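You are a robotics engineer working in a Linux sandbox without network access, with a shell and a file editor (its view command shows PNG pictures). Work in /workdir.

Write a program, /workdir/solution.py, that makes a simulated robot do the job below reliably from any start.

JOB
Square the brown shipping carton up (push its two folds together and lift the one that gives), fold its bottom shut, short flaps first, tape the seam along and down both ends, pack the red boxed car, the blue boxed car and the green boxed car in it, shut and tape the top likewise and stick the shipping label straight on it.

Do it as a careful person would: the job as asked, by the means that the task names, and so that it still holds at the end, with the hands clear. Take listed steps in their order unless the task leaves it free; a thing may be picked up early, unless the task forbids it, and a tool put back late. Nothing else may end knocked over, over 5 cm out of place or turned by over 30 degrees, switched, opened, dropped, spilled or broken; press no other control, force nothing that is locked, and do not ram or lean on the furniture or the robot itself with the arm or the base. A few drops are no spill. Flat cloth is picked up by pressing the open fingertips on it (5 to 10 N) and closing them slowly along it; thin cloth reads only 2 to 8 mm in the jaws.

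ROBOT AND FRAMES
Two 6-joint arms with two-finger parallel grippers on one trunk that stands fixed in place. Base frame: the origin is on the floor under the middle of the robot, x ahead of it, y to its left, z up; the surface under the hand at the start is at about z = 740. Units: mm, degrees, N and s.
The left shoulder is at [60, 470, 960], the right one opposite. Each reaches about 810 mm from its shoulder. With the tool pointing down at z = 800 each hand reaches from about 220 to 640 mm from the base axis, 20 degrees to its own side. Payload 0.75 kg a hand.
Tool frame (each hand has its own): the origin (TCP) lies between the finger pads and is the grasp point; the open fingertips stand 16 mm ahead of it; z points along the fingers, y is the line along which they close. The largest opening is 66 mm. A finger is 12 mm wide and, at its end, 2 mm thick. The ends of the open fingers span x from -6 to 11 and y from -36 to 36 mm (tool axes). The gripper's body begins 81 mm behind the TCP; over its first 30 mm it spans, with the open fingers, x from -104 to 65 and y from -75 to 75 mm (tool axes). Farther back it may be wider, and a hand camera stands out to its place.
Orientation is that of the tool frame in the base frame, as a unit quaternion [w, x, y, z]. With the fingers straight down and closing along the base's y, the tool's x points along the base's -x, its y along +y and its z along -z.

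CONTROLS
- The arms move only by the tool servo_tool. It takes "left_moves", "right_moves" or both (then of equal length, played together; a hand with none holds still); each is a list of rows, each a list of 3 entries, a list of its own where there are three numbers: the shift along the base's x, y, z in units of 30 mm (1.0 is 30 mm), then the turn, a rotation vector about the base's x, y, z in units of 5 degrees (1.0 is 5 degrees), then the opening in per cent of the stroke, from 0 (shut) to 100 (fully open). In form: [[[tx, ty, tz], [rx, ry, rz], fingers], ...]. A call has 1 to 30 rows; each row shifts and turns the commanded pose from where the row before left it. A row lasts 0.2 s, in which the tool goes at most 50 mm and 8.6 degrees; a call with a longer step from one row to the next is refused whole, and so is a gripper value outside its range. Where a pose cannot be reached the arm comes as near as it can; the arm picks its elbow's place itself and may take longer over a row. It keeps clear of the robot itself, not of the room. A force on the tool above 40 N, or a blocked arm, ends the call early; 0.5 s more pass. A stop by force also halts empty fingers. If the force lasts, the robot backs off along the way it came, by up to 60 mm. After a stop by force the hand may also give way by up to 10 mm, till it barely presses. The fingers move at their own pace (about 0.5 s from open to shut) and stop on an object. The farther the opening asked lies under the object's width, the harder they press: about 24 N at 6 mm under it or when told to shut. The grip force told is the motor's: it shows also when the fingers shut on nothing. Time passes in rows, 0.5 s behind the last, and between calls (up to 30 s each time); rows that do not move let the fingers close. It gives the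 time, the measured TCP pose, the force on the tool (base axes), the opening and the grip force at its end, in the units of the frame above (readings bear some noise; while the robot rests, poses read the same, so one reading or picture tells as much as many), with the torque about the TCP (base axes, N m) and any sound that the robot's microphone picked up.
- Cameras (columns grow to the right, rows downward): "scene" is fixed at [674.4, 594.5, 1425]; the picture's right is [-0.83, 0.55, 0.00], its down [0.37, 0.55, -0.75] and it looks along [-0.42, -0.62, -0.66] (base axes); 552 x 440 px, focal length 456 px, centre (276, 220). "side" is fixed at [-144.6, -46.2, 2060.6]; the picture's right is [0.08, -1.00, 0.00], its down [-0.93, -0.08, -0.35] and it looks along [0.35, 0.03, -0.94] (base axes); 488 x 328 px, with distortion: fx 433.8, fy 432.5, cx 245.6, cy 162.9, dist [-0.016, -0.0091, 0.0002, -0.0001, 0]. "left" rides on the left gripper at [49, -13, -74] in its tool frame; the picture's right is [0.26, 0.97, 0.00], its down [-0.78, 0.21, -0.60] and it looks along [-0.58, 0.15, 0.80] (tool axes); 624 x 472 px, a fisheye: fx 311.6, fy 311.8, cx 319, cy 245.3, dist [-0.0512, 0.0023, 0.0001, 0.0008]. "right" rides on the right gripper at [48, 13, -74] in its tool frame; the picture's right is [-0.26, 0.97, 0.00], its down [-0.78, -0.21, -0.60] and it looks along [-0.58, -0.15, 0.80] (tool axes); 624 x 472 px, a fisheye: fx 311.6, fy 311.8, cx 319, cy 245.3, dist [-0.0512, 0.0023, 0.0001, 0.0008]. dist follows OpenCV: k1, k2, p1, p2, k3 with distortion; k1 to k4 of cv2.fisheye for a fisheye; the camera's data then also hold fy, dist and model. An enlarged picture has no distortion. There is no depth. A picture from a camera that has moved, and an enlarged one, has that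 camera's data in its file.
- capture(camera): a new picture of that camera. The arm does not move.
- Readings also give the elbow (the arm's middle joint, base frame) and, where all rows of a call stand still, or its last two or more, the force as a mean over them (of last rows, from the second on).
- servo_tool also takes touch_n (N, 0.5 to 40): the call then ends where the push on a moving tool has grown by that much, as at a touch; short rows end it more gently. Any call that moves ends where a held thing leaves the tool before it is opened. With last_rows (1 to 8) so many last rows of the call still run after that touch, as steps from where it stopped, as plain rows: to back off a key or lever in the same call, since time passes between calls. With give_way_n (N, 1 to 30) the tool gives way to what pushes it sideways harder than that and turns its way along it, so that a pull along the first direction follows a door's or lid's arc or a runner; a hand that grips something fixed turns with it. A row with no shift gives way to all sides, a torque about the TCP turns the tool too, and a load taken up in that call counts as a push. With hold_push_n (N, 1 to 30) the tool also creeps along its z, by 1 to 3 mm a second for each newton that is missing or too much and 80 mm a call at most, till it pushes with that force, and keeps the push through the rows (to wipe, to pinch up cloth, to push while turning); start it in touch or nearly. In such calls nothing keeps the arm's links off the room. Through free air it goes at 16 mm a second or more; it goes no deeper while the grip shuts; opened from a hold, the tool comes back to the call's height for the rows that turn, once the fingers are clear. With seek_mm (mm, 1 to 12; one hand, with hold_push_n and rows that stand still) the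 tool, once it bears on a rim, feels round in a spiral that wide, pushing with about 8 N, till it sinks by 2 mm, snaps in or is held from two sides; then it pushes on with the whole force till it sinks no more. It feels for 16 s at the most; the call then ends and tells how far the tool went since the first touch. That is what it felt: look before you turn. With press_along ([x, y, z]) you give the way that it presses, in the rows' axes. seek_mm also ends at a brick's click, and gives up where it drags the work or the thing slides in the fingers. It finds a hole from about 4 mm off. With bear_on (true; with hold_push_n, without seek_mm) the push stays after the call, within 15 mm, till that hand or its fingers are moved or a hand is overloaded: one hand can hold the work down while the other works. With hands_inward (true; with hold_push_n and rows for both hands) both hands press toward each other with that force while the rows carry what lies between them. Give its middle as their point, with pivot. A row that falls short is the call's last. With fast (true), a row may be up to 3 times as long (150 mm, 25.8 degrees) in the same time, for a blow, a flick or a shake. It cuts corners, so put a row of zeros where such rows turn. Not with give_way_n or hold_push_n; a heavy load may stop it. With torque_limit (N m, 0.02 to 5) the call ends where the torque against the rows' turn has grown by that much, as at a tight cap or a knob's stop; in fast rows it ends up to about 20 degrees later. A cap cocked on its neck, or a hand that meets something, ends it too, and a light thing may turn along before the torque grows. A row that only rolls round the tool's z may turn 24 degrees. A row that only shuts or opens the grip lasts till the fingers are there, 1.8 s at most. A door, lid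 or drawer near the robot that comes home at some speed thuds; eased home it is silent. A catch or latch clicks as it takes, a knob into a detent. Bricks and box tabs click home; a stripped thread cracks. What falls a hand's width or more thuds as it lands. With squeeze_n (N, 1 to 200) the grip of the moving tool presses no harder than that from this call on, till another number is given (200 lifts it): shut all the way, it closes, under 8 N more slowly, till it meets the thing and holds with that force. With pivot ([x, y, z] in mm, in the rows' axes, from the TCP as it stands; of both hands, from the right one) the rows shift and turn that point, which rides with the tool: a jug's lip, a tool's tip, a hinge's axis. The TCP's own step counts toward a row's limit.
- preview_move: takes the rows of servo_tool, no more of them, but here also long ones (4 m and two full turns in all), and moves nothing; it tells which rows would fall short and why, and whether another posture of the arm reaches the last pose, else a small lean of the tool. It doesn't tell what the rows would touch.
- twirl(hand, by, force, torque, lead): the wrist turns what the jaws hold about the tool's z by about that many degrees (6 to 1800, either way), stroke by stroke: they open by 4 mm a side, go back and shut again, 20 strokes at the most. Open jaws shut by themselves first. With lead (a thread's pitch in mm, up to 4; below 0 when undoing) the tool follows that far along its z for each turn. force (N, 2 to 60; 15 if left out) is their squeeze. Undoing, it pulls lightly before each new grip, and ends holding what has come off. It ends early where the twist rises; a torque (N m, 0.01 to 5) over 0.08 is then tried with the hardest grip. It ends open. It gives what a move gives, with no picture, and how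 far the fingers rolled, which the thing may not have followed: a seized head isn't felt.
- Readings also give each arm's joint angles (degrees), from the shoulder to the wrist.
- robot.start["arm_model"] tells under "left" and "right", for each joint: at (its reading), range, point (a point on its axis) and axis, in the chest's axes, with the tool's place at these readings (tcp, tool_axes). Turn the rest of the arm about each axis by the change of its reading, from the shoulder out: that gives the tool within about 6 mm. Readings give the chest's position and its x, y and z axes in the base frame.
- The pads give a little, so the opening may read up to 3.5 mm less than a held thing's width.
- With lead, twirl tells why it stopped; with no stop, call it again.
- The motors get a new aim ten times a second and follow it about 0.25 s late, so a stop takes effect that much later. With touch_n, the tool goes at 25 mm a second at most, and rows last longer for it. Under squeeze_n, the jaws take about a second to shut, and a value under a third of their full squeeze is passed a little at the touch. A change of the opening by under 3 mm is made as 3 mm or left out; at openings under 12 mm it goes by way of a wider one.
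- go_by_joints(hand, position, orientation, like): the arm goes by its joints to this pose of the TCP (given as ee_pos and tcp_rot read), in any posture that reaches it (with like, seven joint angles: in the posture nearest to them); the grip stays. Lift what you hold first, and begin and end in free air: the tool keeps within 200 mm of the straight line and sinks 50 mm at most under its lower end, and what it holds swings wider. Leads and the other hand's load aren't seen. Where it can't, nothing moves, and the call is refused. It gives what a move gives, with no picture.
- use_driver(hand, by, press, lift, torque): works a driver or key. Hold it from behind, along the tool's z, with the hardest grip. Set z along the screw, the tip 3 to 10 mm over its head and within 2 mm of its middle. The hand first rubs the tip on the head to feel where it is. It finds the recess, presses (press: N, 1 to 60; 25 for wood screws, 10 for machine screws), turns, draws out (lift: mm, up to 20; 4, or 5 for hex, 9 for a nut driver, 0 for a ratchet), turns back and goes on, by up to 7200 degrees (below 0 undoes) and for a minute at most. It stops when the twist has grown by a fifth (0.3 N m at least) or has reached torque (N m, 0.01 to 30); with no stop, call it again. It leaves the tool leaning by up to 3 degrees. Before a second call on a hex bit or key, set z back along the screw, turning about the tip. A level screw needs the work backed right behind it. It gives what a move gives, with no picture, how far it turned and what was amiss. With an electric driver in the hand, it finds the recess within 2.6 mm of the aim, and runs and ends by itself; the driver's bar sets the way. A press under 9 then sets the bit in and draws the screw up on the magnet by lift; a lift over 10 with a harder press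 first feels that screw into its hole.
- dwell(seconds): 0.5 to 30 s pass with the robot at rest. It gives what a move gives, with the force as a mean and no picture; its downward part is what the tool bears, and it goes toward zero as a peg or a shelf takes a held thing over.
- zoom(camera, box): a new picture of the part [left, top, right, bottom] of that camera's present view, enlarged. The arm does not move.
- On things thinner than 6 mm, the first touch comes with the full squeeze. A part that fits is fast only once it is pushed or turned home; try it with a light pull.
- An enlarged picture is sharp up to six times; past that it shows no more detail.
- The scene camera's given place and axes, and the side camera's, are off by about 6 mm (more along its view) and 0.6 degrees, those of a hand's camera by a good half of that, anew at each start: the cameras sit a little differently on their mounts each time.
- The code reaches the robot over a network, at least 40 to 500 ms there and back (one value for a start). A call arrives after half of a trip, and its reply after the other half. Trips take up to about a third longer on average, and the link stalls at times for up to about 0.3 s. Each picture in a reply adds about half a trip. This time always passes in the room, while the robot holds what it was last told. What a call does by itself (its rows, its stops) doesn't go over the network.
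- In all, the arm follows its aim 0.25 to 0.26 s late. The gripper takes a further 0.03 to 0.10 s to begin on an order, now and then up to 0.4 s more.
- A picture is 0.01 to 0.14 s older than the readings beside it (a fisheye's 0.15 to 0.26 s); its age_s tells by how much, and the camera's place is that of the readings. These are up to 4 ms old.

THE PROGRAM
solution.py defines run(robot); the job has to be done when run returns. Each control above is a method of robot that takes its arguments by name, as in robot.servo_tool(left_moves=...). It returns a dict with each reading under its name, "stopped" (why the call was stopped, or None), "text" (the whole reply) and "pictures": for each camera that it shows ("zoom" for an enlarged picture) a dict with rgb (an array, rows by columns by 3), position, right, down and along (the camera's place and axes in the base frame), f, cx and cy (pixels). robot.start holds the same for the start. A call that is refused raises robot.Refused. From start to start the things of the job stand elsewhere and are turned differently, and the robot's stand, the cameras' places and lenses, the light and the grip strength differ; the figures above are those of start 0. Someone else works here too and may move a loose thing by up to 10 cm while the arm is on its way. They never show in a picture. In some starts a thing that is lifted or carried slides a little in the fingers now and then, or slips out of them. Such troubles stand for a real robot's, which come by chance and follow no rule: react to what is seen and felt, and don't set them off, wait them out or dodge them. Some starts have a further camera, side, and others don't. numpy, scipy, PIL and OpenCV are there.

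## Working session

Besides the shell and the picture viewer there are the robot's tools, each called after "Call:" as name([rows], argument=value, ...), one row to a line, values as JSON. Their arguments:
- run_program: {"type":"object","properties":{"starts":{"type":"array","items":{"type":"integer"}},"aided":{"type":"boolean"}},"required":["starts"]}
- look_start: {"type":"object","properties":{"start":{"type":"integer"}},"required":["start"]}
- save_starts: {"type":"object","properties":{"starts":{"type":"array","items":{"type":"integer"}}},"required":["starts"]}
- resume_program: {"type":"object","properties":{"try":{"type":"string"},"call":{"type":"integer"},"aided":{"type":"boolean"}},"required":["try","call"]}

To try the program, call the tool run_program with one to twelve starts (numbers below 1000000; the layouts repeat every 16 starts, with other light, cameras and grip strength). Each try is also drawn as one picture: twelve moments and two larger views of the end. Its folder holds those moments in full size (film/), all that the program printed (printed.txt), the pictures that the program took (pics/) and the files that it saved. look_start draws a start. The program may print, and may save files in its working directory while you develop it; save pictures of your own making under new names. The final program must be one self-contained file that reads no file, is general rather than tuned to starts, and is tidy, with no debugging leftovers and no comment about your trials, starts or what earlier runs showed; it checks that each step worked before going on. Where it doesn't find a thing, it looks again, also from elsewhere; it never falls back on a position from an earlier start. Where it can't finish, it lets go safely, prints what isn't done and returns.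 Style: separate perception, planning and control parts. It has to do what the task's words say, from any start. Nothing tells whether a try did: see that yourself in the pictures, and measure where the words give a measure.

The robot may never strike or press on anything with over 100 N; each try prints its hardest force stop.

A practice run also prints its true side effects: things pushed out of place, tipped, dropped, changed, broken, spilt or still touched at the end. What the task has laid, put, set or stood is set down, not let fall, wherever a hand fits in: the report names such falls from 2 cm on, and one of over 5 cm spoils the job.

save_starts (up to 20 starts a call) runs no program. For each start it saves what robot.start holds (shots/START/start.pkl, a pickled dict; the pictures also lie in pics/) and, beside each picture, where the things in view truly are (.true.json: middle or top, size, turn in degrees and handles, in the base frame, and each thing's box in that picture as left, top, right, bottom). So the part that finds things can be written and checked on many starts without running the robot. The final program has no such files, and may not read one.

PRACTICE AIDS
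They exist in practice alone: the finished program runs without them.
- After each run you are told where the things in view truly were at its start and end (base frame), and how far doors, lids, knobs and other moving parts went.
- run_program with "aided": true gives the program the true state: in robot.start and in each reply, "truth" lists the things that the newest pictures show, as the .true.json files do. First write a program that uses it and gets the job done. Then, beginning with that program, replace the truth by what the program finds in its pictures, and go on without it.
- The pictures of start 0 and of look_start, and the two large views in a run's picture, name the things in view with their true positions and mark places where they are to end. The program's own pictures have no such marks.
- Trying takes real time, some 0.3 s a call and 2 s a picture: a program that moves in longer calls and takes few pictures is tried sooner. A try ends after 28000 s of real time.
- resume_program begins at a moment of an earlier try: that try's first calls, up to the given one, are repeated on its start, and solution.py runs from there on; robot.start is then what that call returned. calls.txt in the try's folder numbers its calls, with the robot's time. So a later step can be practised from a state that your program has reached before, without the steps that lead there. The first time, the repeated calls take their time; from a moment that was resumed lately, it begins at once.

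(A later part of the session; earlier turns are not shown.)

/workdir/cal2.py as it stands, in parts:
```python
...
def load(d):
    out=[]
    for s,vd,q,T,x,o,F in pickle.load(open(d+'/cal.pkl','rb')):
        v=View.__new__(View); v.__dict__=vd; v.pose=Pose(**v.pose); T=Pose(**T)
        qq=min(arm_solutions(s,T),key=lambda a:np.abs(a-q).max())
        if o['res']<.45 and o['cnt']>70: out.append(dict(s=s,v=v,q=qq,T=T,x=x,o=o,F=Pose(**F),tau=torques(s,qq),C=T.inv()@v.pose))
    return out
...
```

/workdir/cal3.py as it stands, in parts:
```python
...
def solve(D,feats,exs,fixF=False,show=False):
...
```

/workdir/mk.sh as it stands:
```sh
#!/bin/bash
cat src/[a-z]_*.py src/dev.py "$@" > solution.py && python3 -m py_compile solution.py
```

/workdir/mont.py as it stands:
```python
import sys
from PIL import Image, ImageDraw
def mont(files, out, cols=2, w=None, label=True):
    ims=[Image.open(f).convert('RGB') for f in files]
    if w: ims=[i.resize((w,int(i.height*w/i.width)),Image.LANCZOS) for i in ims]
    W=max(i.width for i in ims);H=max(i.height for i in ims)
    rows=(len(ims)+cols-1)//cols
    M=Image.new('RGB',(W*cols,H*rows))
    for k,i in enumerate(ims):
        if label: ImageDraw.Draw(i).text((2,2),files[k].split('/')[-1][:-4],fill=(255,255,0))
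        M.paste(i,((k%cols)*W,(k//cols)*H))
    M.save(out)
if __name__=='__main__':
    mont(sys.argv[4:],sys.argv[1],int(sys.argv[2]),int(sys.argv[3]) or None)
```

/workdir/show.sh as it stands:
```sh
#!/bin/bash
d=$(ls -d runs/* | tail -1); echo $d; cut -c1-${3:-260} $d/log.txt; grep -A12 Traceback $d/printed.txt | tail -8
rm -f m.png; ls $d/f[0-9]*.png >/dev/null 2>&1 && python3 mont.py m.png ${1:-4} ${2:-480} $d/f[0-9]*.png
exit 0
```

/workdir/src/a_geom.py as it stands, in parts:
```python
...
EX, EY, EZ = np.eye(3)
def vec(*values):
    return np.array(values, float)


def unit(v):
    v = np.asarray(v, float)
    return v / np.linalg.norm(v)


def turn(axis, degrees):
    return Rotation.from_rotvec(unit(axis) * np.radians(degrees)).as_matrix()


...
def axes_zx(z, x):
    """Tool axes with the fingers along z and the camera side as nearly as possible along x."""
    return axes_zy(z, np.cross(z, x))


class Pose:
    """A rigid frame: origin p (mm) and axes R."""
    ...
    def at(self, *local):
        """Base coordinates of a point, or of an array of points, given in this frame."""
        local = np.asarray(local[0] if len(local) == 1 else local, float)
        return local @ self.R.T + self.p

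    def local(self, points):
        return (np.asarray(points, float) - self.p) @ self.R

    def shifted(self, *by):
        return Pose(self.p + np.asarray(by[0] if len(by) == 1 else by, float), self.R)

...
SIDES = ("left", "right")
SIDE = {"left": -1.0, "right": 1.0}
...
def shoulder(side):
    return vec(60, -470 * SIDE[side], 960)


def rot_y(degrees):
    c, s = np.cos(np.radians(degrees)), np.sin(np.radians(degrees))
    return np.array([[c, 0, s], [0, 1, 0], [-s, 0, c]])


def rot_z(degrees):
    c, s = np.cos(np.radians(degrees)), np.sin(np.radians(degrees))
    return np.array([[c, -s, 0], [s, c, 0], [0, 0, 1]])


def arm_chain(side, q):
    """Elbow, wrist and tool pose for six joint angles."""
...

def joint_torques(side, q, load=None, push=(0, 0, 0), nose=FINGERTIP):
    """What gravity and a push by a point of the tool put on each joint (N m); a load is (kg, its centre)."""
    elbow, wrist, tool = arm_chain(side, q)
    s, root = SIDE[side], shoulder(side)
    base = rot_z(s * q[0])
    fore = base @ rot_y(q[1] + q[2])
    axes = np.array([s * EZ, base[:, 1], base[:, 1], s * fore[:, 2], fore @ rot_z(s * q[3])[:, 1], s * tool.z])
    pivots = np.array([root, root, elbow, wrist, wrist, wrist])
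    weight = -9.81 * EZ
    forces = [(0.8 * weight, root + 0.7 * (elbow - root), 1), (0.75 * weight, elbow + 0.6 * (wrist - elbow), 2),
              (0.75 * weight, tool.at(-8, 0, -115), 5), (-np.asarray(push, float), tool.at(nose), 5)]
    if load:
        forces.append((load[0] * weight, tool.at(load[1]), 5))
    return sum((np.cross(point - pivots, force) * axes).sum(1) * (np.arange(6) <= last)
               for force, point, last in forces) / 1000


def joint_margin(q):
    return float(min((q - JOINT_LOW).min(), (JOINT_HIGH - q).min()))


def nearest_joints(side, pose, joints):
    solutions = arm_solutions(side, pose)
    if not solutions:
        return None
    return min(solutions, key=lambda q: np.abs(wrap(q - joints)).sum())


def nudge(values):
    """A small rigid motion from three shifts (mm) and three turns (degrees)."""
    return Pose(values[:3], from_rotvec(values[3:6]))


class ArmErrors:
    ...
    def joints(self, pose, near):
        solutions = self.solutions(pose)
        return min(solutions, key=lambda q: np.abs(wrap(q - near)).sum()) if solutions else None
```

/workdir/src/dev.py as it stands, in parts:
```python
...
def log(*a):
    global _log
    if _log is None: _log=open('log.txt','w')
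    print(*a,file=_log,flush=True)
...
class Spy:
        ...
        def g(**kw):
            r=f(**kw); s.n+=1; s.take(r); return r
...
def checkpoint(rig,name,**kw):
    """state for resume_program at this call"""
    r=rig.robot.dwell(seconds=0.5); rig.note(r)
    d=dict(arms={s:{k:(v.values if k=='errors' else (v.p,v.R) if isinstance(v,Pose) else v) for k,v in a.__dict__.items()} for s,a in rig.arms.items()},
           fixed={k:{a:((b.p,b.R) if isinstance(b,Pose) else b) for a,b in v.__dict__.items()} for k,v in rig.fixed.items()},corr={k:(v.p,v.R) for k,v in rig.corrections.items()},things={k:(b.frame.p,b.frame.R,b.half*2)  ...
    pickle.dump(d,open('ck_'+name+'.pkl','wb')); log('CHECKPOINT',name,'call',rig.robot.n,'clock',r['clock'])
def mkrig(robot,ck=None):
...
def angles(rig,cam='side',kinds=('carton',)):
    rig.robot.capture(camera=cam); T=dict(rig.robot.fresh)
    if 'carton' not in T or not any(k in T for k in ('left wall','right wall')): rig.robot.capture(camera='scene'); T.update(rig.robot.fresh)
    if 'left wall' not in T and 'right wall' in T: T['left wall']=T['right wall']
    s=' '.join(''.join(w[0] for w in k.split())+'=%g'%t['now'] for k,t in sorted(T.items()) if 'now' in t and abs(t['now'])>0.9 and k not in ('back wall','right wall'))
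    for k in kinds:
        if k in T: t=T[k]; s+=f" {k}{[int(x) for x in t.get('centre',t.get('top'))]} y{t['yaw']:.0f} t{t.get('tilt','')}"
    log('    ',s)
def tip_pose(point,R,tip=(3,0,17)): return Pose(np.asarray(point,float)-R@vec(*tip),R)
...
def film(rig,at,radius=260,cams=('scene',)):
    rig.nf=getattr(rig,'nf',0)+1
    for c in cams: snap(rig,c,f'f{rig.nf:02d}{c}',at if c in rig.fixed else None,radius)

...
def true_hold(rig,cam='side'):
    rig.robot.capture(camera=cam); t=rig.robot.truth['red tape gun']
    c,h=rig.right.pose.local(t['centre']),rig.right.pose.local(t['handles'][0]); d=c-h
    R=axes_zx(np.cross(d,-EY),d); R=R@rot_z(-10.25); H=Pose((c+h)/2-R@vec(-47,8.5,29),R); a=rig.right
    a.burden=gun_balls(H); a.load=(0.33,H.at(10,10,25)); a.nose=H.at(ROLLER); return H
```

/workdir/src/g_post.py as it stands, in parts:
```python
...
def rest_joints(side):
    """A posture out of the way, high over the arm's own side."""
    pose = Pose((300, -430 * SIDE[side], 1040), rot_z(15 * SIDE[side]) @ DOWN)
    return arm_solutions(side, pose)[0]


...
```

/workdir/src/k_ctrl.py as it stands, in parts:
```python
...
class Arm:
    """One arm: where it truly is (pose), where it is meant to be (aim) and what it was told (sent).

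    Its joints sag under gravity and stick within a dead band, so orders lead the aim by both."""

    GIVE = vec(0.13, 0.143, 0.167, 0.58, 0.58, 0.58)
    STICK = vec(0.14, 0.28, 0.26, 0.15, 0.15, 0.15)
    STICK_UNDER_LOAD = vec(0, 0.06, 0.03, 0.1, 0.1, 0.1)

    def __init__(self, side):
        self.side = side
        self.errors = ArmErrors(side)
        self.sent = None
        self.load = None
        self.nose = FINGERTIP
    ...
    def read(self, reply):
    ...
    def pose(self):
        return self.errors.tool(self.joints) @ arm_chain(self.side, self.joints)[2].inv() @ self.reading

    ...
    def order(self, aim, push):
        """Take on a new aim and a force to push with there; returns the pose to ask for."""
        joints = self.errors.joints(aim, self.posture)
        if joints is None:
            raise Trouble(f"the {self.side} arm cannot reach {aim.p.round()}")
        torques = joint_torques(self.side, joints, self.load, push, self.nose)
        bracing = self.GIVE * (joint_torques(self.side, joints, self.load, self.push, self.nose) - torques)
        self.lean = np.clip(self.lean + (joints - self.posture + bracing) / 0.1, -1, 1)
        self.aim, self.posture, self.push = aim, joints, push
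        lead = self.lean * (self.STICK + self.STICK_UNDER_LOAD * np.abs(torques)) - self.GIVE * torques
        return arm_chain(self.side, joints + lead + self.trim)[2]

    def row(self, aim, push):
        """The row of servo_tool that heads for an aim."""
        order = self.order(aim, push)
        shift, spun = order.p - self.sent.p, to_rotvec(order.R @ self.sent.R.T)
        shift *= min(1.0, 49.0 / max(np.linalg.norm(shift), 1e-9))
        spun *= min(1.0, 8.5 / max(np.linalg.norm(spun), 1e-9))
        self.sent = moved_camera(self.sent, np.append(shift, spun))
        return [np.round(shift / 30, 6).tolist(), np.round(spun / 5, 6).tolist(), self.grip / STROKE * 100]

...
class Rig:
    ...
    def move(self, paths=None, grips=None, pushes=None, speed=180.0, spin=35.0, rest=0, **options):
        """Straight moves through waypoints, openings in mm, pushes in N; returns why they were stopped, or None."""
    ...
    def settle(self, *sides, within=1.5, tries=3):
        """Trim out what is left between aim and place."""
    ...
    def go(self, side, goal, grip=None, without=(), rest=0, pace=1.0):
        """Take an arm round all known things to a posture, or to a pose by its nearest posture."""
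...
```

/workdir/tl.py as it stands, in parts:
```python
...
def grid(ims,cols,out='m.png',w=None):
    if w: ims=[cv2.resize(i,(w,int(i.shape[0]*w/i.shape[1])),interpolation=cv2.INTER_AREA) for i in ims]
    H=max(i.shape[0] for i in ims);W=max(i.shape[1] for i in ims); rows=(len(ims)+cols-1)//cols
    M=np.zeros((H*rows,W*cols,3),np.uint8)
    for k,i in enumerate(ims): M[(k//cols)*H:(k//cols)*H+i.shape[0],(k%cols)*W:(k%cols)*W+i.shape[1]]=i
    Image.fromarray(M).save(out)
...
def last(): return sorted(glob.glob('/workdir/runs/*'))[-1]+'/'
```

Call:
resume_program(try="033_start1", call=58, aided=true)

```text
start 1: the program ran to its end; ended at 132 s after 21 calls; force stops 0; side effects: ship carton right is still touched; ship carton back is still touched; ship carton left is still touched; picture: runs/034_start1/film.png
truly, at the start (base frame, mm): brown shipping carton middle [495.0, 66.0, 742.0], turned -103.0 degrees; red boxed car middle [405.0, 366.0, 761.0], turned -53.0 degrees; brown shipping carton inside top [449.0, 76.0, 816.0], turned -103.0 degrees; blue boxed car middle [659.0, 246.0, 761.0], turned -18.0 degrees; green boxed car middle [543.0, 375.0, 761.0], turned -80.0 degrees; shipping label middle [643.0, -376.0, 815.0], turned -59.0 degrees; brown shipping carton left bottom flap middle [417.0, 112.0, 748.0], turned to 0.0 degrees (shut 90.0, open 0.0); brown shipping carton back bottom flap middle [375.0, -56.0, 751.0], turned to 0.0 degrees (shut 90.0, open 0.0); brown shipping carton front bottom flap middle [407.0, 86.0, 742.0], turned to 0.0 degrees (shut 90.0, open 0.0); brown shipping carton left wall middle [501.0, 93.0, 748.0], turned to 2.0 degrees (shut 90.0, open 0.0); brown shipping carton back wall middle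 [463.0, -75.0, 751.0], turned to 178.0 degrees (shut 90.0, open 0.0); brown shipping carton left top flap middle [585.0, 74.0, 748.0], turned to 0.0 degrees (shut 90.0, open 0.0); brown shipping carton front top flap middle [583.0, 46.0, 742.0], turned to 0.0 degrees (shut 90.0, open 0.0); brown shipping carton back top flap middle [551.0, -95.0, 751.0], turned to 0.0 degrees (shut 90.0, open 0.0)
truly, at the end (base frame, mm): red boxed car middle [405.0, 366.0, 761.0], turned -53.0 degrees; brown shipping carton inside top [461.0, 81.0, 820.0], turned -102.0 degrees; blue boxed car middle [659.0, 246.0, 761.0], turned -18.0 degrees; green boxed car middle [543.0, 375.0, 761.0], turned -80.0 degrees; shipping label middle [643.0, -376.0, 815.0], turned -59.0 degrees; brown shipping carton left wall middle [511.0, 98.0, 751.0], turned to 2.0 degrees (shut 90.0, open 0.0); brown shipping carton back wall middle [474.0, -70.0, 755.0], turned to 178.0 degrees (shut 90.0, open 0.0); brown shipping carton left bottom flap middle [427.0, 117.0, 753.0], turned to 0.0 degrees (shut 90.0, open 0.0); brown shipping carton left top flap middle [595.0, 80.0, 749.0], turned to 0.0 degrees (shut 90.0, open 0.0); brown shipping carton front bottom flap middle [417.0, 91.0, 747.0], turned to 0.0 degrees (shut 90.0, open 0.0); brown shipping carton back bottom flap middle [386.0, -51.0, 757.0], turned to 0.0 degrees (shut 90.0, open 0.0); brown shipping carton back top flap middle [562.0, -89.0, 753.0], turned to 0.0 degrees (shut 90.0, open 0.0); brown shipping carton front top flap middle [593.0, 52.0, 743.0], turned to 0.0 degrees (shut 90.0, open 0.0); red tape gun middle [402.0, -348.0, 769.0], turned -70.0 degrees; label feeder middle [666.0, -362.0, 777.0], turned -59.0 degrees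; carton leaflet middle [868.0, 84.0, 873.0], turned -91.0 degrees
truly, parts that move: brown shipping carton left bottom flap turns from 90 (shut) to 0 (open) degrees: 0 at the start, 0 to 0 on the way, 0 at the end; brown shipping carton back bottom flap turns from 90 (shut) to 0 (open) degrees: 0 at the start, 0 to 0 on the way, 0 at the end; brown shipping carton front bottom flap turns from 90 (shut) to 0 (open) degrees: 0 at the start, 0 to 0 on the way, 0 at the end; brown shipping carton left wall turns from 90 (shut) to 0 (open) degrees: 2 at the start, 2 to 2 on the way, 2 at the end; brown shipping carton back wall turns from 90 (shut) to 0 (open) degrees: 178 at the start, 178 to 178 on the way, 178 at the end; brown shipping carton left top flap turns from 90 (shut) to 0 (open) degrees: 0 at the start, 0 to 0 on the way, 0 at the end; brown shipping carton front top flap turns from 90 (shut) to 0 (open) degrees: 0 at the start, 0 to 0 on the way, 0 at the end; brown shipping carton back top flap turns from 90 (shut) to 0 (open) degrees: 0 at the start, 0 to 0 on the way, 0 at the end
```

```bash
cd /workdir && ./show.sh 3 520
```

```text
runs/034_start1
ready L[-106.8   -9.3    6. ] R[250.4  -8.9   9.1] [-13.2   6.6   5.9] [ 6.7  4.4 -4.7] 
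     lw=2
touch L[-103.   -8.    6.] R[243.   -8.7   8.1] [-11.5   6.    3.5] [-7.1 -5.7  3.2] 
     lw=2
push6 L[-102.9   -7.6    6.1] R[242.8  -4.8   9. ] [-11.   10.    5.6] [ 1.9 -1.8 -3.6] 
     lw=2
push13 L[-104.4   -5.4    6.9] R[241.2  -1.7  11.4] [-3.2  8.1  1.9] [-0.1 -4.4 -6.4] 
     lw=2
push20 L[-105.    -2.4    9.3] R[240.3   2.1  13.3] [0.3 8.7 0.5] [ 1.9 -4.4 -7.7] 
     lw=2
push26 L[-106.9   -0.3    9.7] R[238.2   6.1  16.1] [ 2.3  9.3 -2.5] [ 4.4 -5.8 -7.6] 
     lw=2
```

```bash
cd /workdir && tail -5 runs/034_start1/calls.txt | cut -c1-300; ls runs/034_start1; cat > exp/e21.py <<'E'
def jrep(rig,tag):
    for k,a in rig.arms.items():
        qc=nearest_joints(k,a.sent,a.joints); q=nearest_joints(k,a.reading,a.joints); F=np.array(rig.reply[k+'_ft_force']); M=np.array(rig.reply[k+'_moment'])
        e,w,t=arm_chain(k,q); s=SIDE[k]; base=rot_z(s*q[0]); fore=base@rot_y(q[1]+q[2])
        axes=np.array([s*EZ,base[:,1],base[:,1],s*fore[:,2],fore@rot_z(s*q[3])[:,1],s*t.z]); piv=np.array([shoulder(k)]*2+[e,w,w,w])
        tau=((np.cross(t.p-piv,F)/1000+M)*axes).sum(1); g=joint_torques(k,q)
        with np.printoptions(precision=2): log(tag,k[0],'dq',q-qc,'tau',tau,'g',g,'ff',joint_torques(k,q,None,a.push)-g,'F',F)
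def run(robot):
    rig=mkrig(robot,'033_start1/ck_table'); C=Pose(*rig.kw['C']); u,v=C.x,C.y; zl,zr=rig.kw['zl'],rig.kw['zr']
    RL=axes_zx(turn(v,-20)@-EZ,u); RR=axes_zx(turn(v,20)@-EZ,-u); tp=(9,0,17)
    L=lambda uu,z: tip_pose(C.at(uu,-10,z),RL,tp); R=lambda uu,z: tip_pose(C.at(uu,-10,z),RR,tp)
    def rep(tag,s): log(tag,f'L{C.local(rig.left.pose.at(tp))} R{C.local(rig.right.pose.at(tp))}',s or ''); jrep(rig,'   '); angles(rig)
    s=rig.move({'left':L(-106,zl-1),'right':R(251,zr+2.6)},pushes={'left':0*EZ,'right':0*EZ},rest=1); rig.settle('left','right',within=0.6)
    s=rig.move({'left':L(-98,zl-1),'right':R(243,zr+2.6)},speed=15,rest=1); rep('touch',s)
    for f in (13,26,40,55):
        s=rig.move(pushes={'left':f*u-0.2*f*EZ,'right':-f*u-0.15*f*EZ},rest=2); rep(f'push{f}',s)
        if s: break
    log([l for l in rig.reply['text'].split('\n')])
    film(rig,C.at(70,0,30),cams=('left','right','scene'))
E
./mk.sh exp/e21.py
```

```text
75 129.6 s capture
76 129.8 s capture
77 131.3 s servo_tool
78 131.4 s capture
79 131.6 s capture
calls.txt
film
film.png
log.txt
pics
printed.txt
solution.py
```

Call:
resume_program(try="033_start1", call=58, aided=true)

```text
start 1: the program ran to its end; ended at 132 s after 17 calls; force stops 0; side effects: ship carton is still touched; ship carton right is still touched; ship carton back is still touched; ship carton left is still touched; picture: runs/035_start1/film.png
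truly, at the start (base frame, mm): brown shipping carton middle [495.0, 66.0, 742.0], turned -103.0 degrees; red boxed car middle [405.0, 366.0, 761.0], turned -53.0 degrees; brown shipping carton inside top [449.0, 76.0, 816.0], turned -103.0 degrees; blue boxed car middle [659.0, 246.0, 761.0], turned -18.0 degrees; green boxed car middle [543.0, 375.0, 761.0], turned -80.0 degrees; shipping label middle [643.0, -376.0, 815.0], turned -59.0 degrees; brown shipping carton left bottom flap middle [417.0, 112.0, 748.0], turned to 0.0 degrees (shut 90.0, open 0.0); brown shipping carton back bottom flap middle [375.0, -56.0, 751.0], turned to 0.0 degrees (shut 90.0, open 0.0); brown shipping carton front bottom flap middle [407.0, 86.0, 742.0], turned to 0.0 degrees (shut 90.0, open 0.0); brown shipping carton left wall middle [501.0, 93.0, 748.0], turned to 2.0 degrees (shut 90.0, open 0.0); brown shipping carton back wall middle [463.0, -75.0, 751.0], turned to 178.0 degrees (shut 90.0, open 0.0); brown shipping carton left top flap middle [585.0, 74.0, 748.0], turned to 0.0 degrees (shut 90.0, open 0.0); brown shipping carton front top flap middle [583.0, 46.0, 742.0], turned to 0.0 degrees (shut 90.0, open 0.0); brown shipping carton back top flap middle [551.0, -95.0, 751.0], turned to 0.0 degrees (shut 90.0, open 0.0)
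truly, at the end (base frame, mm): brown shipping carton middle [507.0, 72.0, 742.0], turned -100.0 degrees; red boxed car middle [405.0, 366.0, 761.0], turned -53.0 degrees; brown shipping carton inside top [461.0, 80.0, 817.0], turned -100.0 degrees; blue boxed car middle [659.0, 246.0, 761.0], turned -18.0 degrees; green boxed car middle [543.0, 375.0, 761.0], turned -80.0 degrees; shipping label middle [643.0, -376.0, 815.0], turned -59.0 degrees; brown shipping carton left wall middle [512.0, 99.0, 754.0], turned to 6.0 degrees (shut 90.0, open 0.0); brown shipping carton left bottom flap middle [428.0, 115.0, 754.0], turned to 0.0 degrees (shut 90.0, open 0.0); brown shipping carton back wall middle [481.0, -70.0, 761.0], turned to 174.0 degrees (shut 90.0, open 0.0); brown shipping carton right bottom flap middle [392.0, -82.0, 750.0], turned to -0.0 degrees (shut 90.0, open 0.0); brown shipping carton right top flap middle [561.0, -113.0, 749.0], turned to 0.0 degrees (shut 90.0, open 0.0); brown shipping carton left top flap middle [597.0, 84.0, 754.0], turned to 0.0 degrees (shut 90.0, open 0.0); brown shipping carton front bottom flap middle [419.0, 88.0, 743.0], turned to -0.0 degrees (shut 90.0, open 0.0); brown shipping carton back bottom flap middle [393.0, -54.0, 761.0], turned to 0.0 degrees (shut 90.0, open 0.0); brown shipping carton back top flap middle [570.0, -86.0, 760.0], turned to 0.0 degrees (shut 90.0, open 0.0); brown shipping carton front top flap middle [596.0, 56.0, 742.0], turned to 0.2 degrees (shut 90.0, open 0.0)
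truly, parts that move: brown shipping carton left bottom flap turns from 90 (shut) to 0 (open) degrees: 0 at the start, 0 to 0 on the way, 0 at the end; brown shipping carton back bottom flap turns from 90 (shut) to 0 (open) degrees: 0 at the start, 0 to 0 on the way, 0 at the end; brown shipping carton front bottom flap turns from 90 (shut) to 0 (open) degrees: 0 at the start, 0 to 0 on the way, -0 at the end; brown shipping carton left wall turns from 90 (shut) to 0 (open) degrees: 2 at the start, 2 to 6 on the way, 6 at the end; brown shipping carton back wall turns from 90 (shut) to 0 (open) degrees: 178 at the start, 174 to 178 on the way, 174 at the end; brown shipping carton left top flap turns from 90 (shut) to 0 (open) degrees: 0 at the start, 0 to 0 on the way, 0 at the end; brown shipping carton front top flap turns from 90 (shut) to 0 (open) degrees: 0 at the start, 0 to 0.2 on the way, 0.2 at the end; brown shipping carton back top flap turns from 90 (shut) to 0 (open) degrees: 0 at the start, 0 to 0 on the way, 0 at the end
```

```bash
cd /workdir && ./show.sh 3 520 900
```

```text
runs/035_start1
touch L[-105.1   -9.5    6.1] R[243.2  -9.2   8. ] 
    l dq [-1.02 -0.23  1.35  0.1  -0.18 -0.15] tau [ 0.25 -0.8   3.61 -0.24  2.85  0.1 ] g [ 0.    8.37  2.97 -0.11 -0.   -0.  ] ff [0. 0. 0. 0. 0. 0.] F [-14.2   8.1   7.4]
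    r dq [-0.26  0.31  0.91  0.64 -0.43 -0.69] tau [ 0.05  0.14  2.78 -0.16  1.3   0.05] g [ 0.    6.81  2.41 -0.05  0.1   0.01] ff [0. 0. 0. 0. 0. 0.] F [-7.2 -5.3  3.3]
     lw=2 carton[496, 69, 742] y-103 t0
push13 L[-104.9   -8.3    6.2] R[240.1  -1.6  12.3] 
    l dq [-2.1   0.11  0.78 -0.82  0.44 -0.67] tau [-2.06 -1.42  3.84 -1.11  3.02 -0.13] g [ 0.    8.39  2.98 -0.12 -0.01 -0.  ] ff [-6.57 -0.76  0.36 -2.02 -0.    0.  ] F [-14.4  13.7   9.2]
    r dq [-1.12  1.6   0.8  -0.22  0.34 -1.3 ] tau [-1.27  1.93  1.68 -0.69  0.43 -0.26] g [ 0.    6.86  2.46 -0.05  0.11  0.01] ff [-3.88  1.07  3.51 -1.01  0.95 -0.  ] F [ 0.5 -3.8 -2.8]
     lw=2 carton[498, 71, 743] y-102 t0
push26 L[-105.2   -5.5    6. ] R[239.3   5.5  15.2] 
    l dq [-3.18  0.15  0.86 -1.55 -0.13 -1.47] tau [-3.67 -0.08  2.69 -1.8   1.61 -0.31] g [ 0.    8.4   2.98 -0.12 -0.   -0.  ] ff [-13.21  -1.55   0.66  -3.99  -0.09   0.  ] F [-6.5 12.7  4.1]
    r dq [-2.08  2.1   0.92 -0.93  0.83 -1.56] tau [-2.52  4.58  5.2  -1.13  1.22 -0.22] g [ 0.    6.9   2.5  -0.05  0.12  0.01] ff [-7.95  2.03  6.89 -2.    1.83 -0.01] F [ -4.3 -10.3  -6.2]
     lw=2 carton[501, 71, 743] y-102 t1
push40 L[-105.1   -5.     6.3] R[239.5  12.2  17.2] 
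    l dq [-4.39  0.31  0.67 -2.15  0.36 -1.46] tau [-5.2  -0.28  4.22 -2.59  2.62 -0.37] g [ 0.    8.41  2.98 -0.13 -0.01 -0.  ] ff [-20.33  -2.43   0.94  -6.12  -0.21   0.01] F [-11.1  19.    6.9]
    r dq [-2.98  2.3   1.43 -1.97  0.82 -1.7 ] tau [-3.42  4.67  5.38 -1.59  1.49 -0.52] g [ 0.    6.92  2.52 -0.05  0.13  0.01] ff [-12.5    3.    10.44  -3.     2.73  -0.01] F [ -2.7 -12.3  -5.5]
     lw=4.1 carton[503, 70, 743] y-101 t0
push55 L[-107.3   -2.4    6.7] R[237.5  20.2  20.9] 
    l dq [-5.9   0.35  0.73 -2.81  0.24 -1.66] tau [-6.92 -1.19  2.42 -2.9   1.72 -0.43] g [ 0.    8.42  2.98 -0.13 -0.01 -0.  ] ff [-28.09  -3.47   1.09  -8.32  -0.51   0.01] F [-4.4 18.9  7. ]
    r dq [-4.    2.47  1.92 -1.73  0.62 -2.65] tau [-5.06  4.85  5.62 -2.09  1.27 -0.75] g [ 0.    6.94  2.56 -0.05  0.14  0.01] ff [-17.61   3.86  14.04  -3.97   3.37  -0.01] F [ -1.2 -15.6  -5.6]
     lw=5.8 carton[507, 72, 742] y-100 t0
['clock: 131.0', 'left_ee_pos: [517.2, 184.1, 753.0]', 'left_tcp_rot: [-0.142, -0.64, 0.747, -0.108]', 'left_ft_force: [-4.4, 18.9, 7.0]', 'left_mean force: [-4.85, 19.87, 7.25]', 'left_moment: [0.4, -0.09, -0.46]', 'left_opening: 49.8', 'left_finger_force: 0.0', 'left_joint angles: [24.7, 50.5, 0.0, 72.9, 24.9, 54.7, 91.7]', 'left_elbow: [305.2, 357.0, 1104.9]', 'right_ee_pos: [455.0, -181.2, 770.0]', 'right_tcp_rot: [-0.062, 0.725, 0.658, 0.191]', 'right_ft_force: [-1.2, -15.6, -5.6]', 'right_mean force: [-2.34, -15.39, -5.51]', 'right_moment: [-0.47, 0.13, 0.76]', 'right_opening: 49.8', 'right_finger_force: 0.0', 'right_joint angles: [31.8, 34.0, 0.0, 103.8, 27.2, 24.1, 104.1]', 'right_elbow: [244.1, -356.3, 1176.0]', "left joints allow a turn about the tool's z of: [260.0, -80.0]", "right joints allow a turn about the tool's z of: [70.0, -280.0]", 'chest position: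 [-0.1, 0.1, 959.9]'
```

```bash
cd /workdir && cat >> src/dev.py <<'E'
def wrench_torques(k,q,F,M):
    e,w,t=arm_chain(k,q); s=SIDE[k]; base=rot_z(s*q[0]); fore=base@rot_y(q[1]+q[2])
    axes=np.array([s*EZ,base[:,1],base[:,1],s*fore[:,2],fore@rot_z(s*q[3])[:,1],s*t.z]); piv=np.array([shoulder(k)]*2+[e,w,w,w])
    return ((np.cross(t.p-piv,F)/1000+M)*axes).sum(1)
JD=[]
def jdata(rig,sides=SIDES,tag=0):
    for k in sides:
        a=rig.arms[k]; qc=nearest_joints(k,a.sent,a.joints); q=nearest_joints(k,a.reading,a.joints)
        JD.append((k,q,qc,wrench_torques(k,q,np.array(rig.reply[k+'_ft_force']),np.array(rig.reply[k+'_moment'])),a.lean.copy(),tag))
    pickle.dump(JD,open('jd.pkl','wb'))
E
cat > exp/e22.py <<'E'
def run(robot):
    rig=mkrig(robot,'023_start1/ck_cal'); rng=np.random.default_rng(0)
    spots={'left':[(vec(330,230,740),axes_zx(-EZ,EX)),(vec(330,230,740),axes_zx(unit((0.2,-0.6,-1)),-EY))],'right':[(vec(330,-120,740),axes_zx(unit((0.3,0.3,-1)),EY)),(vec(560,-230,740),axes_zx(unit((0.5,0.1,-1)),EY))]}
    for n in range(2):
        P={k:tip_pose(spots[k][n][0]+EZ*4,spots[k][n][1]) for k in SIDES}
        for k in SIDES: rig.go(k,P[k].shifted(0,0,60),grip=0,rest=2); jdata(rig,[k])
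        for i in range(5):
            rig.move({k:P[k].shifted(0,0,70)@nudge(rng.uniform(-1,1,6)*vec(25,25,25,8,8,8)) for k in SIDES},rest=3); jdata(rig)
        rig.move({k:P[k].shifted(0,0,30) for k in SIDES}); rig.move(P,speed=60)
        for F in ((0,0,-12),(0,0,-24),(8,0,-24),(-8,0,-24),(0,20,-24),(0,-20,-24),(0,0,-5)):
            s=rig.move(pushes={k:vec(*F) for k in SIDES},rest=3)
            if s: log(s); break
            jdata(rig,tag=1)
        rig.move({k:P[k].shifted(0,0,60) for k in SIDES},pushes={k:0*EZ for k in SIDES})
    for i in range(8):
        for k in SIDES:
            q=rest_joints(k)+rng.uniform(-1,1,6)*vec(20,15,25,60,25,60)+vec(0,0,-10,0,-20,0)
            try: rig.go(k,q,rest=3); jdata(rig,[k])
            except Trouble: pass
E
./mk.sh exp/e22.py
```

```text
(no output)
```

Call:
resume_program(try="023_start1", call=50)

```text
start 1: the program ran to its end; ended at 234 s after 54 calls; force stops 0; side effects: none; picture: runs/036_start1/film.png
truly, at the start (base frame, mm): brown shipping carton middle [495.0, 66.0, 742.0], turned -103.0 degrees; red boxed car middle [405.0, 366.0, 761.0], turned -53.0 degrees; brown shipping carton inside top [449.0, 76.0, 816.0], turned -103.0 degrees; blue boxed car middle [659.0, 246.0, 761.0], turned -18.0 degrees; green boxed car middle [543.0, 375.0, 761.0], turned -80.0 degrees; shipping label middle [643.0, -376.0, 815.0], turned -59.0 degrees; brown shipping carton left bottom flap middle [417.0, 112.0, 748.0], turned to 0.0 degrees (shut 90.0, open 0.0); brown shipping carton back bottom flap middle [375.0, -56.0, 751.0], turned to 0.0 degrees (shut 90.0, open 0.0); brown shipping carton front bottom flap middle [407.0, 86.0, 742.0], turned to 0.0 degrees (shut 90.0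, open 0.0); brown shipping carton left wall middle [501.0, 93.0, 748.0], turned to 2.0 degrees (shut 90.0, open 0.0); brown shipping carton back wall middle [463.0, -75.0, 751.0], turned to 178.0 degrees (shut 90.0, open 0.0); brown shipping carton left top flap middle [585.0, 74.0, 748.0], turned to 0.0 degrees (shut 90.0, open 0.0); brown shipping carton front top flap middle [583.0, 46.0, 742.0], turned to 0.0 degrees (shut 90.0, open 0.0); brown shipping carton back top flap middle [551.0, -95.0, 751.0], turned to 0.0 degrees (shut 90.0, open 0.0)
truly, at the end (base frame, mm): red boxed car middle [405.0, 366.0, 761.0], turned -53.0 degrees; brown shipping carton inside top [451.0, 76.0, 816.0], turned -104.0 degrees; blue boxed car middle [659.0, 246.0, 761.0], turned -18.0 degrees; green boxed car middle [543.0, 375.0, 761.0], turned -80.0 degrees; shipping label middle [643.0, -376.0, 815.0], turned -59.0 degrees; spot lamp middle [585.0, 739.0, 747.0], turned -84.0 degrees
truly, parts that move: brown shipping carton left bottom flap turns from 90 (shut) to 0 (open) degrees: 0 at the start, 0 to 0 on the way, 0 at the end; brown shipping carton back bottom flap turns from 90 (shut) to 0 (open) degrees: 0 at the start, 0 to 0.7 on the way, 0.5 at the end; brown shipping carton front bottom flap turns from 90 (shut) to 0 (open) degrees: 0 at the start, 0 to 0 on the way, 0 at the end; brown shipping carton left wall turns from 90 (shut) to 0 (open) degrees: 2 at the start, 2 to 2 on the way, 2 at the end; brown shipping carton back wall turns from 90 (shut) to 0 (open) degrees: 178 at the start, 178 to 178 on the way, 178 at the end; brown shipping carton left top flap turns from 90 (shut) to 0 (open) degrees: 0 at the start, 0 to 0 on the way, 0 at the end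; brown shipping carton front top flap turns from 90 (shut) to 0 (open) degrees: 0 at the start, 0 to 0 on the way, -0 at the end; brown shipping carton back top flap turns from 90 (shut) to 0 (open) degrees: 0 at the start, 0 to 0 on the way, 0 at the end
```

```bash
cd /workdir && ./show.sh; python3 - <<'E'
from tl import *
np.set_printoptions(precision=3)
D=pickle.load(open(last()+'jd.pkl','rb')); print(len(D))
for side in SIDES:
  d=[x for x in D if x[0]==side]; dq=np.array([x[1]-x[2] for x in d]); tau=np.array([x[3] for x in d]); g=np.array([joint_torques(side,x[1]) for x in d]); tag=np.array([x[5] for x in d]); lean=np.array([x[4] for x in d])
  for j in range(6):
    A=np.column_stack([tau[:,j],g[:,j],np.ones(len(d))]); c=np.linalg.lstsq(A,dq[:,j],rcond=None)[0]
    f=tag==0; B=np.column_stack([lean[f,j],g[f,j],lean[f,j]*abs(g[f,j]),np.ones(f.sum())]); e=np.linalg.lstsq(B,dq[f,j],rcond=None)[0]
    print(side,j,c,'res %.3f'%(A@c-dq[:,j]).std(),'tau sd %.2f g sd %.2f'%(tau[:,j].std(),g[:,j].std()),'| free',e,'res %.3f'%(B@e-dq[f,j]).std())
E
```

```text
runs/036_start1
68
left 0 [0.488 0.    0.076] res 0.301 tau sd 0.69 g sd 0.00 | free [-0.128  0.     0.     0.07 ] res 0.228
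left 1 [ 0.241  0.121 -0.088] res 0.400 tau sd 3.22 g sd 1.29 | free [-0.31   0.121 -0.06   0.005] res 0.137
left 2 [ 0.208  0.2   -0.084] res 0.219 tau sd 3.02 g sd 0.88 | free [-0.123  0.1   -0.113  0.17 ] res 0.226
left 3 [0.693 0.934 0.057] res 0.474 tau sd 0.33 g sd 0.14 | free [-0.177  2.228  1.505  0.029] res 0.397
left 4 [ 0.255  0.143 -0.06 ] res 0.463 tau sd 1.46 g sd 0.15 | free [-0.231 -0.046  0.046  0.041] res 0.158
left 5 [-1.451 -3.879  0.059] res 0.445 tau sd 0.07 g sd 0.02 | free [-0.13  -3.009  3.339  0.073] res 0.436
right 0 [ 0.597  0.    -0.128] res 0.310 tau sd 0.77 g sd 0.00 | free [-0.007  0.     0.    -0.068] res 0.202
right 1 [ 0.231  0.133 -0.009] res 0.380 tau sd 5.10 g sd 1.93 | free [-0.353  0.187 -0.065 -0.071] res 0.144
right 2 [ 0.179  0.277 -0.47 ] res 0.278 tau sd 4.53 g sd 0.52 | free [-0.442  0.357  0.071 -0.688] res 0.260
right 3 [ 1.152 -0.397 -0.111] res 0.672 tau sd 0.26 g sd 0.13 | free [-0.09   0.766  0.123  0.04 ] res 0.484
right 4 [ 0.381  0.981 -0.307] res 0.381 tau sd 1.76 g sd 0.12 | free [-0.111  1.177 -0.095 -0.281] res 0.295
right 5 [4.385 5.455 0.062] res 0.639 tau sd 0.06 g sd 0.02 | free [-0.696  1.619 23.694 -0.042] res 0.461cut: runs/036_start1/log.txt: No such file or directory
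```

```bash
cd /workdir && python3 - <<'E'
from tl import *
D=pickle.load(open('runs/036_start1/jd.pkl','rb'))
W=500;H=300; ims=[]
for j in range(6):
    im=np.full((H,W,3),255,np.uint8); tx=max(abs(x[3][j]) for x in D)*1.05; ty=max(abs((x[1]-x[2])[j]) for x in D)*1.05
    cv2.line(im,(W//2,0),(W//2,H),(200,200,200));cv2.line(im,(0,H//2),(W,H//2),(200,200,200))
    for side,col in (('left',(255,0,0)),('right',(0,0,255))):
        prev=None
        for x in D:
            if x[0]!=side: continue
            p=(int(W/2+x[3][j]/tx*W/2),int(H/2-(x[1]-x[2])[j]/ty*H/2)); cv2.circle(im,p,4 if x[5] else 2,col,-1 if x[5] else 1)
            if x[5] and prev: cv2.line(im,prev,p,col,1)
            prev=p if x[5] else None
    cv2.putText(im,f'j{j} tau+-{tx:.2f} dq+-{ty:.2f}',(5,15),0,.5,(0,0,0)); ims.append(im)
grid(ims,3)
E
```

```text
(no output)
```

View /workdir/m.png

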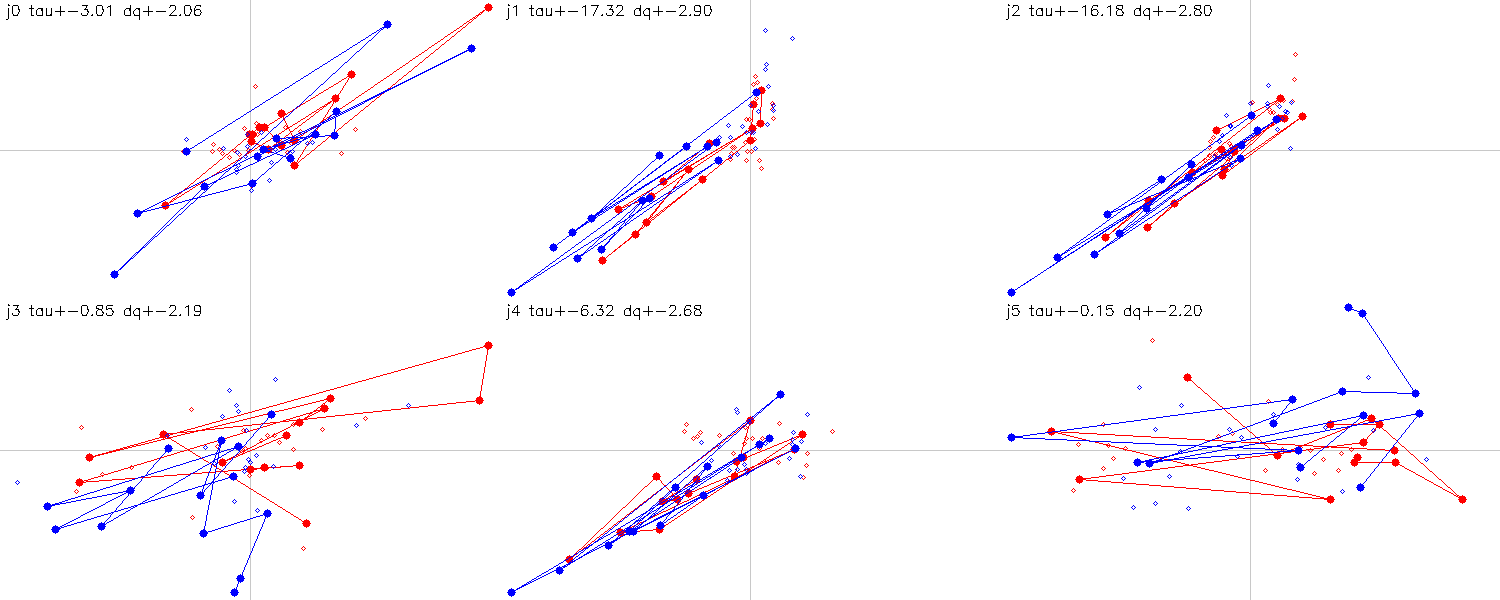

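```bash
cd /workdir && python3 - <<'E'
s=open('src/a_geom.py').read()
a=s.index('def joint_torques'); b=s.index('def joint_margin')
s=s[:a]+'''def joint_axes(side, q):
    """Each joint's axis and a point on it; also the tool's pose."""
    elbow, wrist, tool = arm_chain(side, q)
    s, root = SIDE[side], shoulder(side)
    base = rot_z(s * q[0])
    fore = base @ rot_y(q[1] + q[2])
    axes = np.array([s * EZ, base[:, 1], base[:, 1], s * fore[:, 2], fore @ rot_z(s * q[3])[:, 1], s * tool.z])
    return axes, np.array([root, root, elbow, wrist, wrist, wrist]), tool


def levers(side, q, point):
    """Torque on each joint (N m) for each newton along x, y and z at a point of the tool."""
    axes, pivots, tool = joint_axes(side, q)
    return np.cross(axes, tool.at(point) - pivots) / 1000


def own_weight(side, q):
    """What the arm's weight puts on each joint (N m)."""
    axes, pivots, tool = joint_axes(side, q)
    root, elbow, wrist = pivots[1:4]
    masses = [(0.8, root + 0.7 * (elbow - root), 1), (0.75, elbow + 0.6 * (wrist - elbow), 2),
              (0.75, tool.at(-8, 0, -115), 5)]
    return sum(np.cross(axes, centre - pivots)[:, 2] * -9.81 * kg * (np.arange(6) <= last)
               for kg, centre, last in masses) / 1000


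'''+s[b:]
open('src/a_geom.py','w').write(s)
s=open('src/k_ctrl.py').read()
s=s.replace("    GIVE = vec(0.13, 0.143, 0.167, 0.58, 0.58, 0.58)\n","    SAG = vec(0.13, 0.143, 0.167, 0.58, 0.58, 0.58)\n    GIVE = vec(0.68, 0.2, 0.19, 1.15, 0.45, 1.5)\n")
a=s.index('        torques = joint_torques'); b=s.index('    def row(')
s=s[:a]+'''        own, lever = own_weight(self.side, joints), levers(self.side, joints, self.nose)
        borne = -lever @ push
        if self.load:
            borne += levers(self.side, joints, self.load[1])[:, 2] * -9.81 * self.load[0]
        bracing = self.GIVE * (lever @ (push - self.push))
        self.lean = np.clip(self.lean + (joints - self.posture + bracing) / 0.1, -1, 1)
        self.aim, self.posture, self.push = aim, joints, push
        stick = self.STICK + self.STICK_UNDER_LOAD * np.abs(own + borne)
        return arm_chain(self.side, joints + self.lean * stick - self.SAG * own - self.GIVE * borne + self.trim)[2]

    def compliance(self):
        """How far (mm) the nose gives for each newton, as a matrix."""
        lever = levers(self.side, self.posture, self.nose)
        return lever.T @ (np.radians(self.GIVE)[:, None] * lever) * 1000

    def felt(self):
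        """The force with which the nose pushes, from how the joints are deflected."""
        miss = self.posture - self.errors.joints(self.pose, self.posture)
        doubt = self.STICK + self.STICK_UNDER_LOAD * np.abs(own_weight(self.side, self.posture))
        bends = levers(self.side, self.posture, self.nose) * (self.GIVE / doubt)[:, None]
        return self.push + np.linalg.solve(bends.T @ bends + np.eye(3) / 400, bends.T @ (miss / doubt))

'''+s[b:]
open('src/k_ctrl.py','w').write(s)
E
sed -i 's/a.load=(0.33/a.load=(0.25/' src/dev.py
cat > exp/e23.py <<'E'
def diag(th): return np.sqrt(200**2+145**2+2*200*145*np.cos(np.radians(th)))
def run(robot):
    rig=mkrig(robot,'033_start1/ck_table'); C=Pose(*rig.kw['C']); u,v=C.x,C.y; zl,zr=rig.kw['zl'],rig.kw['zr']; tp=vec(9,0,17)
    for a in rig.arms.values(): a.nose=tp
    def hands(l,r,lam,fold=v):
        x=unit(r-l); return {'left':tip_pose(l,axes_zx(turn(fold,-lam)@np.cross(fold,x),x),tp),'right':tip_pose(r,axes_zx(turn(fold,lam)@np.cross(fold,x),-x),tp)}
    tips=lambda: [a.pose.at(tp) for a in (rig.left,rig.right)]
    def rep(tag,s):
        l,r=tips(); log(tag,f'd={np.linalg.norm(r-l):.1f} eL{C.R.T@(l-rig.left.aim.at(tp))} eR{C.R.T@(r-rig.right.aim.at(tp))} felt',C.R.T@rig.left.felt(),C.R.T@rig.right.felt(),'F',rig.left.force,rig.right.force,s or ''); angles(rig)
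    s=rig.move(hands(C.at(-106,-10,zl-1),C.at(251,-10,zr+2.6),20),pushes={'left':0*EZ,'right':0*EZ},rest=1); rig.settle('left','right',within=0.6)
    l0,r0=C.at(-100,-10,zl-1),C.at(245,-10,zr+2.6)
    s=rig.move(hands(l0+2*u,r0-2*u,20),speed=15,rest=1); rep('touch',s)
    for f in (5,12,20):
        s=rig.move(hands(l0,r0,20),pushes={'left':f*u-2*EZ,'right':-f*u},rest=2); rep(f'push{f}',s)
        if s: return
    l,r=tips(); off=np.linalg.norm(r-l)-diag(2); f=20; log('off',off)
    for th,be,zz,lam,fs in ((8,4.5,0,20,1),(15,7.5,0,20,.9),(25,12,0,20,.85),(40,12,35,25,.85),(60,8,75,35,.9),(90,0,150,50,1)):
        x=turn(v,-be)@u; mid=l0+zz*EZ+x*diag(th)/2 if zz==0 else C.at(72,-10,zz+5)+EZ*diag(th)/2*x[2]
        d=diag(th)+off; f*=fs
        s=rig.move(hands(mid-x*d/2,mid+x*d/2,lam),pushes={'left':f*x+.5*EZ,'right':-f*x+.5*EZ},speed=50,rest=2); rep(f'th{th} f{f:.1f}',s)
        l,r=tips(); dm=np.linalg.norm(r-l); f+=(dm-d)/(x@(rig.left.compliance()+rig.right.compliance())@x); log('   f ->',round(f,1))
        if s or f<2: break
    film(rig,C.at(70,0,120),cams=('left','right','scene'))
    checkpoint(rig,'sq',C=(C.p,C.R),f=f,off=off)
E
./mk.sh exp/e23.py
```

```text
(no output)
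```

Call:
resume_program(try="033_start1", call=58, aided=true)

```text
start 1: the program ran to its end; ended at 128 s after 12 calls; force stops 0; side effects: ship carton right is still touched; ship carton back is still touched; ship carton left is still touched; picture: runs/037_start1/film.png
truly, at the start (base frame, mm): brown shipping carton middle [495.0, 66.0, 742.0], turned -103.0 degrees; red boxed car middle [405.0, 366.0, 761.0], turned -53.0 degrees; brown shipping carton inside top [449.0, 76.0, 816.0], turned -103.0 degrees; blue boxed car middle [659.0, 246.0, 761.0], turned -18.0 degrees; green boxed car middle [543.0, 375.0, 761.0], turned -80.0 degrees; shipping label middle [643.0, -376.0, 815.0], turned -59.0 degrees; brown shipping carton left bottom flap middle [417.0, 112.0, 748.0], turned to 0.0 degrees (shut 90.0, open 0.0); brown shipping carton back bottom flap middle [375.0, -56.0, 751.0], turned to 0.0 degrees (shut 90.0, open 0.0); brown shipping carton front bottom flap middle [407.0, 86.0, 742.0], turned to 0.0 degrees (shut 90.0, open 0.0); brown shipping carton left wall middle [501.0, 93.0, 748.0], turned to 2.0 degrees (shut 90.0, open 0.0); brown shipping carton back wall middle [463.0, -75.0, 751.0], turned to 178.0 degrees (shut 90.0, open 0.0); brown shipping carton left top flap middle [585.0, 74.0, 748.0], turned to 0.0 degrees (shut 90.0, open 0.0); brown shipping carton front top flap middle [583.0, 46.0, 742.0], turned to 0.0 degrees (shut 90.0, open 0.0); brown shipping carton back top flap middle [551.0, -95.0, 751.0], turned to 0.0 degrees (shut 90.0, open 0.0)
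truly, at the end (base frame, mm): brown shipping carton middle [497.0, 69.0, 742.0], turned -103.0 degrees; red boxed car middle [405.0, 366.0, 761.0], turned -53.0 degrees; brown shipping carton inside top [451.0, 79.0, 817.0], turned -103.0 degrees; blue boxed car middle [659.0, 246.0, 761.0], turned -18.0 degrees; green boxed car middle [543.0, 375.0, 761.0], turned -80.0 degrees; shipping label middle [643.0, -376.0, 815.0], turned -59.0 degrees; brown shipping carton left wall middle [503.0, 96.0, 749.0], turned to 2.2 degrees (shut 90.0, open 0.0); brown shipping carton back wall middle [465.0, -73.0, 751.0], turned to 177.8 degrees (shut 90.0, open 0.0); brown shipping carton left bottom flap middle [419.0, 115.0, 749.0], turned to 0.0 degrees (shut 90.0, open 0.0); brown shipping carton left top flap middle [587.0, 77.0, 749.0], turned to 0.0 degrees (shut 90.0, open 0.0); brown shipping carton back bottom flap middle [377.0, -53.0, 751.0], turned to 0.0 degrees (shut 90.0, open 0.0); brown shipping carton front bottom flap middle [409.0, 89.0, 742.0], turned to 0.0 degrees (shut 90.0, open 0.0); brown shipping carton front top flap middle [585.0, 49.0, 742.0], turned to 0.0 degrees (shut 90.0, open 0.0); brown shipping carton back top flap middle [553.0, -92.0, 751.0], turned to 0.0 degrees (shut 90.0, open 0.0); red tape gun middle [402.0, -348.0, 769.0], turned -70.0 degrees; label feeder middle [666.0, -362.0, 777.0], turned -59.0 degrees
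truly, parts that move: brown shipping carton left bottom flap turns from 90 (shut) to 0 (open) degrees: 0 at the start, 0 to 0 on the way, 0 at the end; brown shipping carton back bottom flap turns from 90 (shut) to 0 (open) degrees: 0 at the start, 0 to 0 on the way, 0 at the end; brown shipping carton front bottom flap turns from 90 (shut) to 0 (open) degrees: 0 at the start, 0 to 0 on the way, 0 at the end; brown shipping carton left wall turns from 90 (shut) to 0 (open) degrees: 2 at the start, 2 to 2.2 on the way, 2.2 at the end; brown shipping carton back wall turns from 90 (shut) to 0 (open) degrees: 178 at the start, 177.8 to 178 on the way, 177.8 at the end; brown shipping carton left top flap turns from 90 (shut) to 0 (open) degrees: 0 at the start, 0 to 0 on the way, 0 at the end; brown shipping carton front top flap turns from 90 (shut) to 0 (open) degrees: 0 at the start, 0 to 0 on the way, 0 at the end; brown shipping carton back top flap turns from 90 (shut) to 0 (open) degrees: 0 at the start, 0 to 0 on the way, 0 at the end
```

```bash
cd /workdir && ./show.sh 3 520
```

```text
runs/037_start1
touch d=347.2 eL[-6.4  3.2  1.6] eR[-0.2  0.1  0.4] felt [  5.7   8.8 -12.3] [ -2.5   1.8 -14.7] F [-11.8   8.2   6.1] [-7.8 -5.7  2.5] 
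     lw=2 carton[496, 69, 742] y-103 t0
push5 d=345.3 eL[-3.7  3.8  1.3] eR[-3.5  0.6  0.7] felt [  9.4   7.  -14.3] [-3.  -0.6 -1.7] F [0.4 6.5 6.8] [ 5.6  0.2 -5.3] 
     lw=2 carton[497, 70, 742] y-103 t0
push12 d=344.5 eL[-3.2  3.8  1.4] eR[-3.8  2.3  1.5] felt [ 16.4   7.1 -16.7] [-9.8 -1.3 -7.3] F [-1.6 13.9  1.9] [ 2.7 -7.1 -6.5] 
     lw=2 carton[497, 70, 742] y-103 t0
push20 d=345.0 eL[0. 0. 0.] eR[0. 0. 0.] felt [-0.2 -0.5 -0.1] [ 0.3 -0.2  2.5] F [ 4.4 19.2 -1.4] [ -0.6 -15.5  -6.7] stopped in row 3 (left hand): the arm was blocked (hand on something outside); the commanded pose is now the measured one
     lw=2.2 carton[497, 69, 742] y-103 t0
```

View /workdir/m.png

```text
The path /workdir/m.png does not exist. Please provide a valid path.
```

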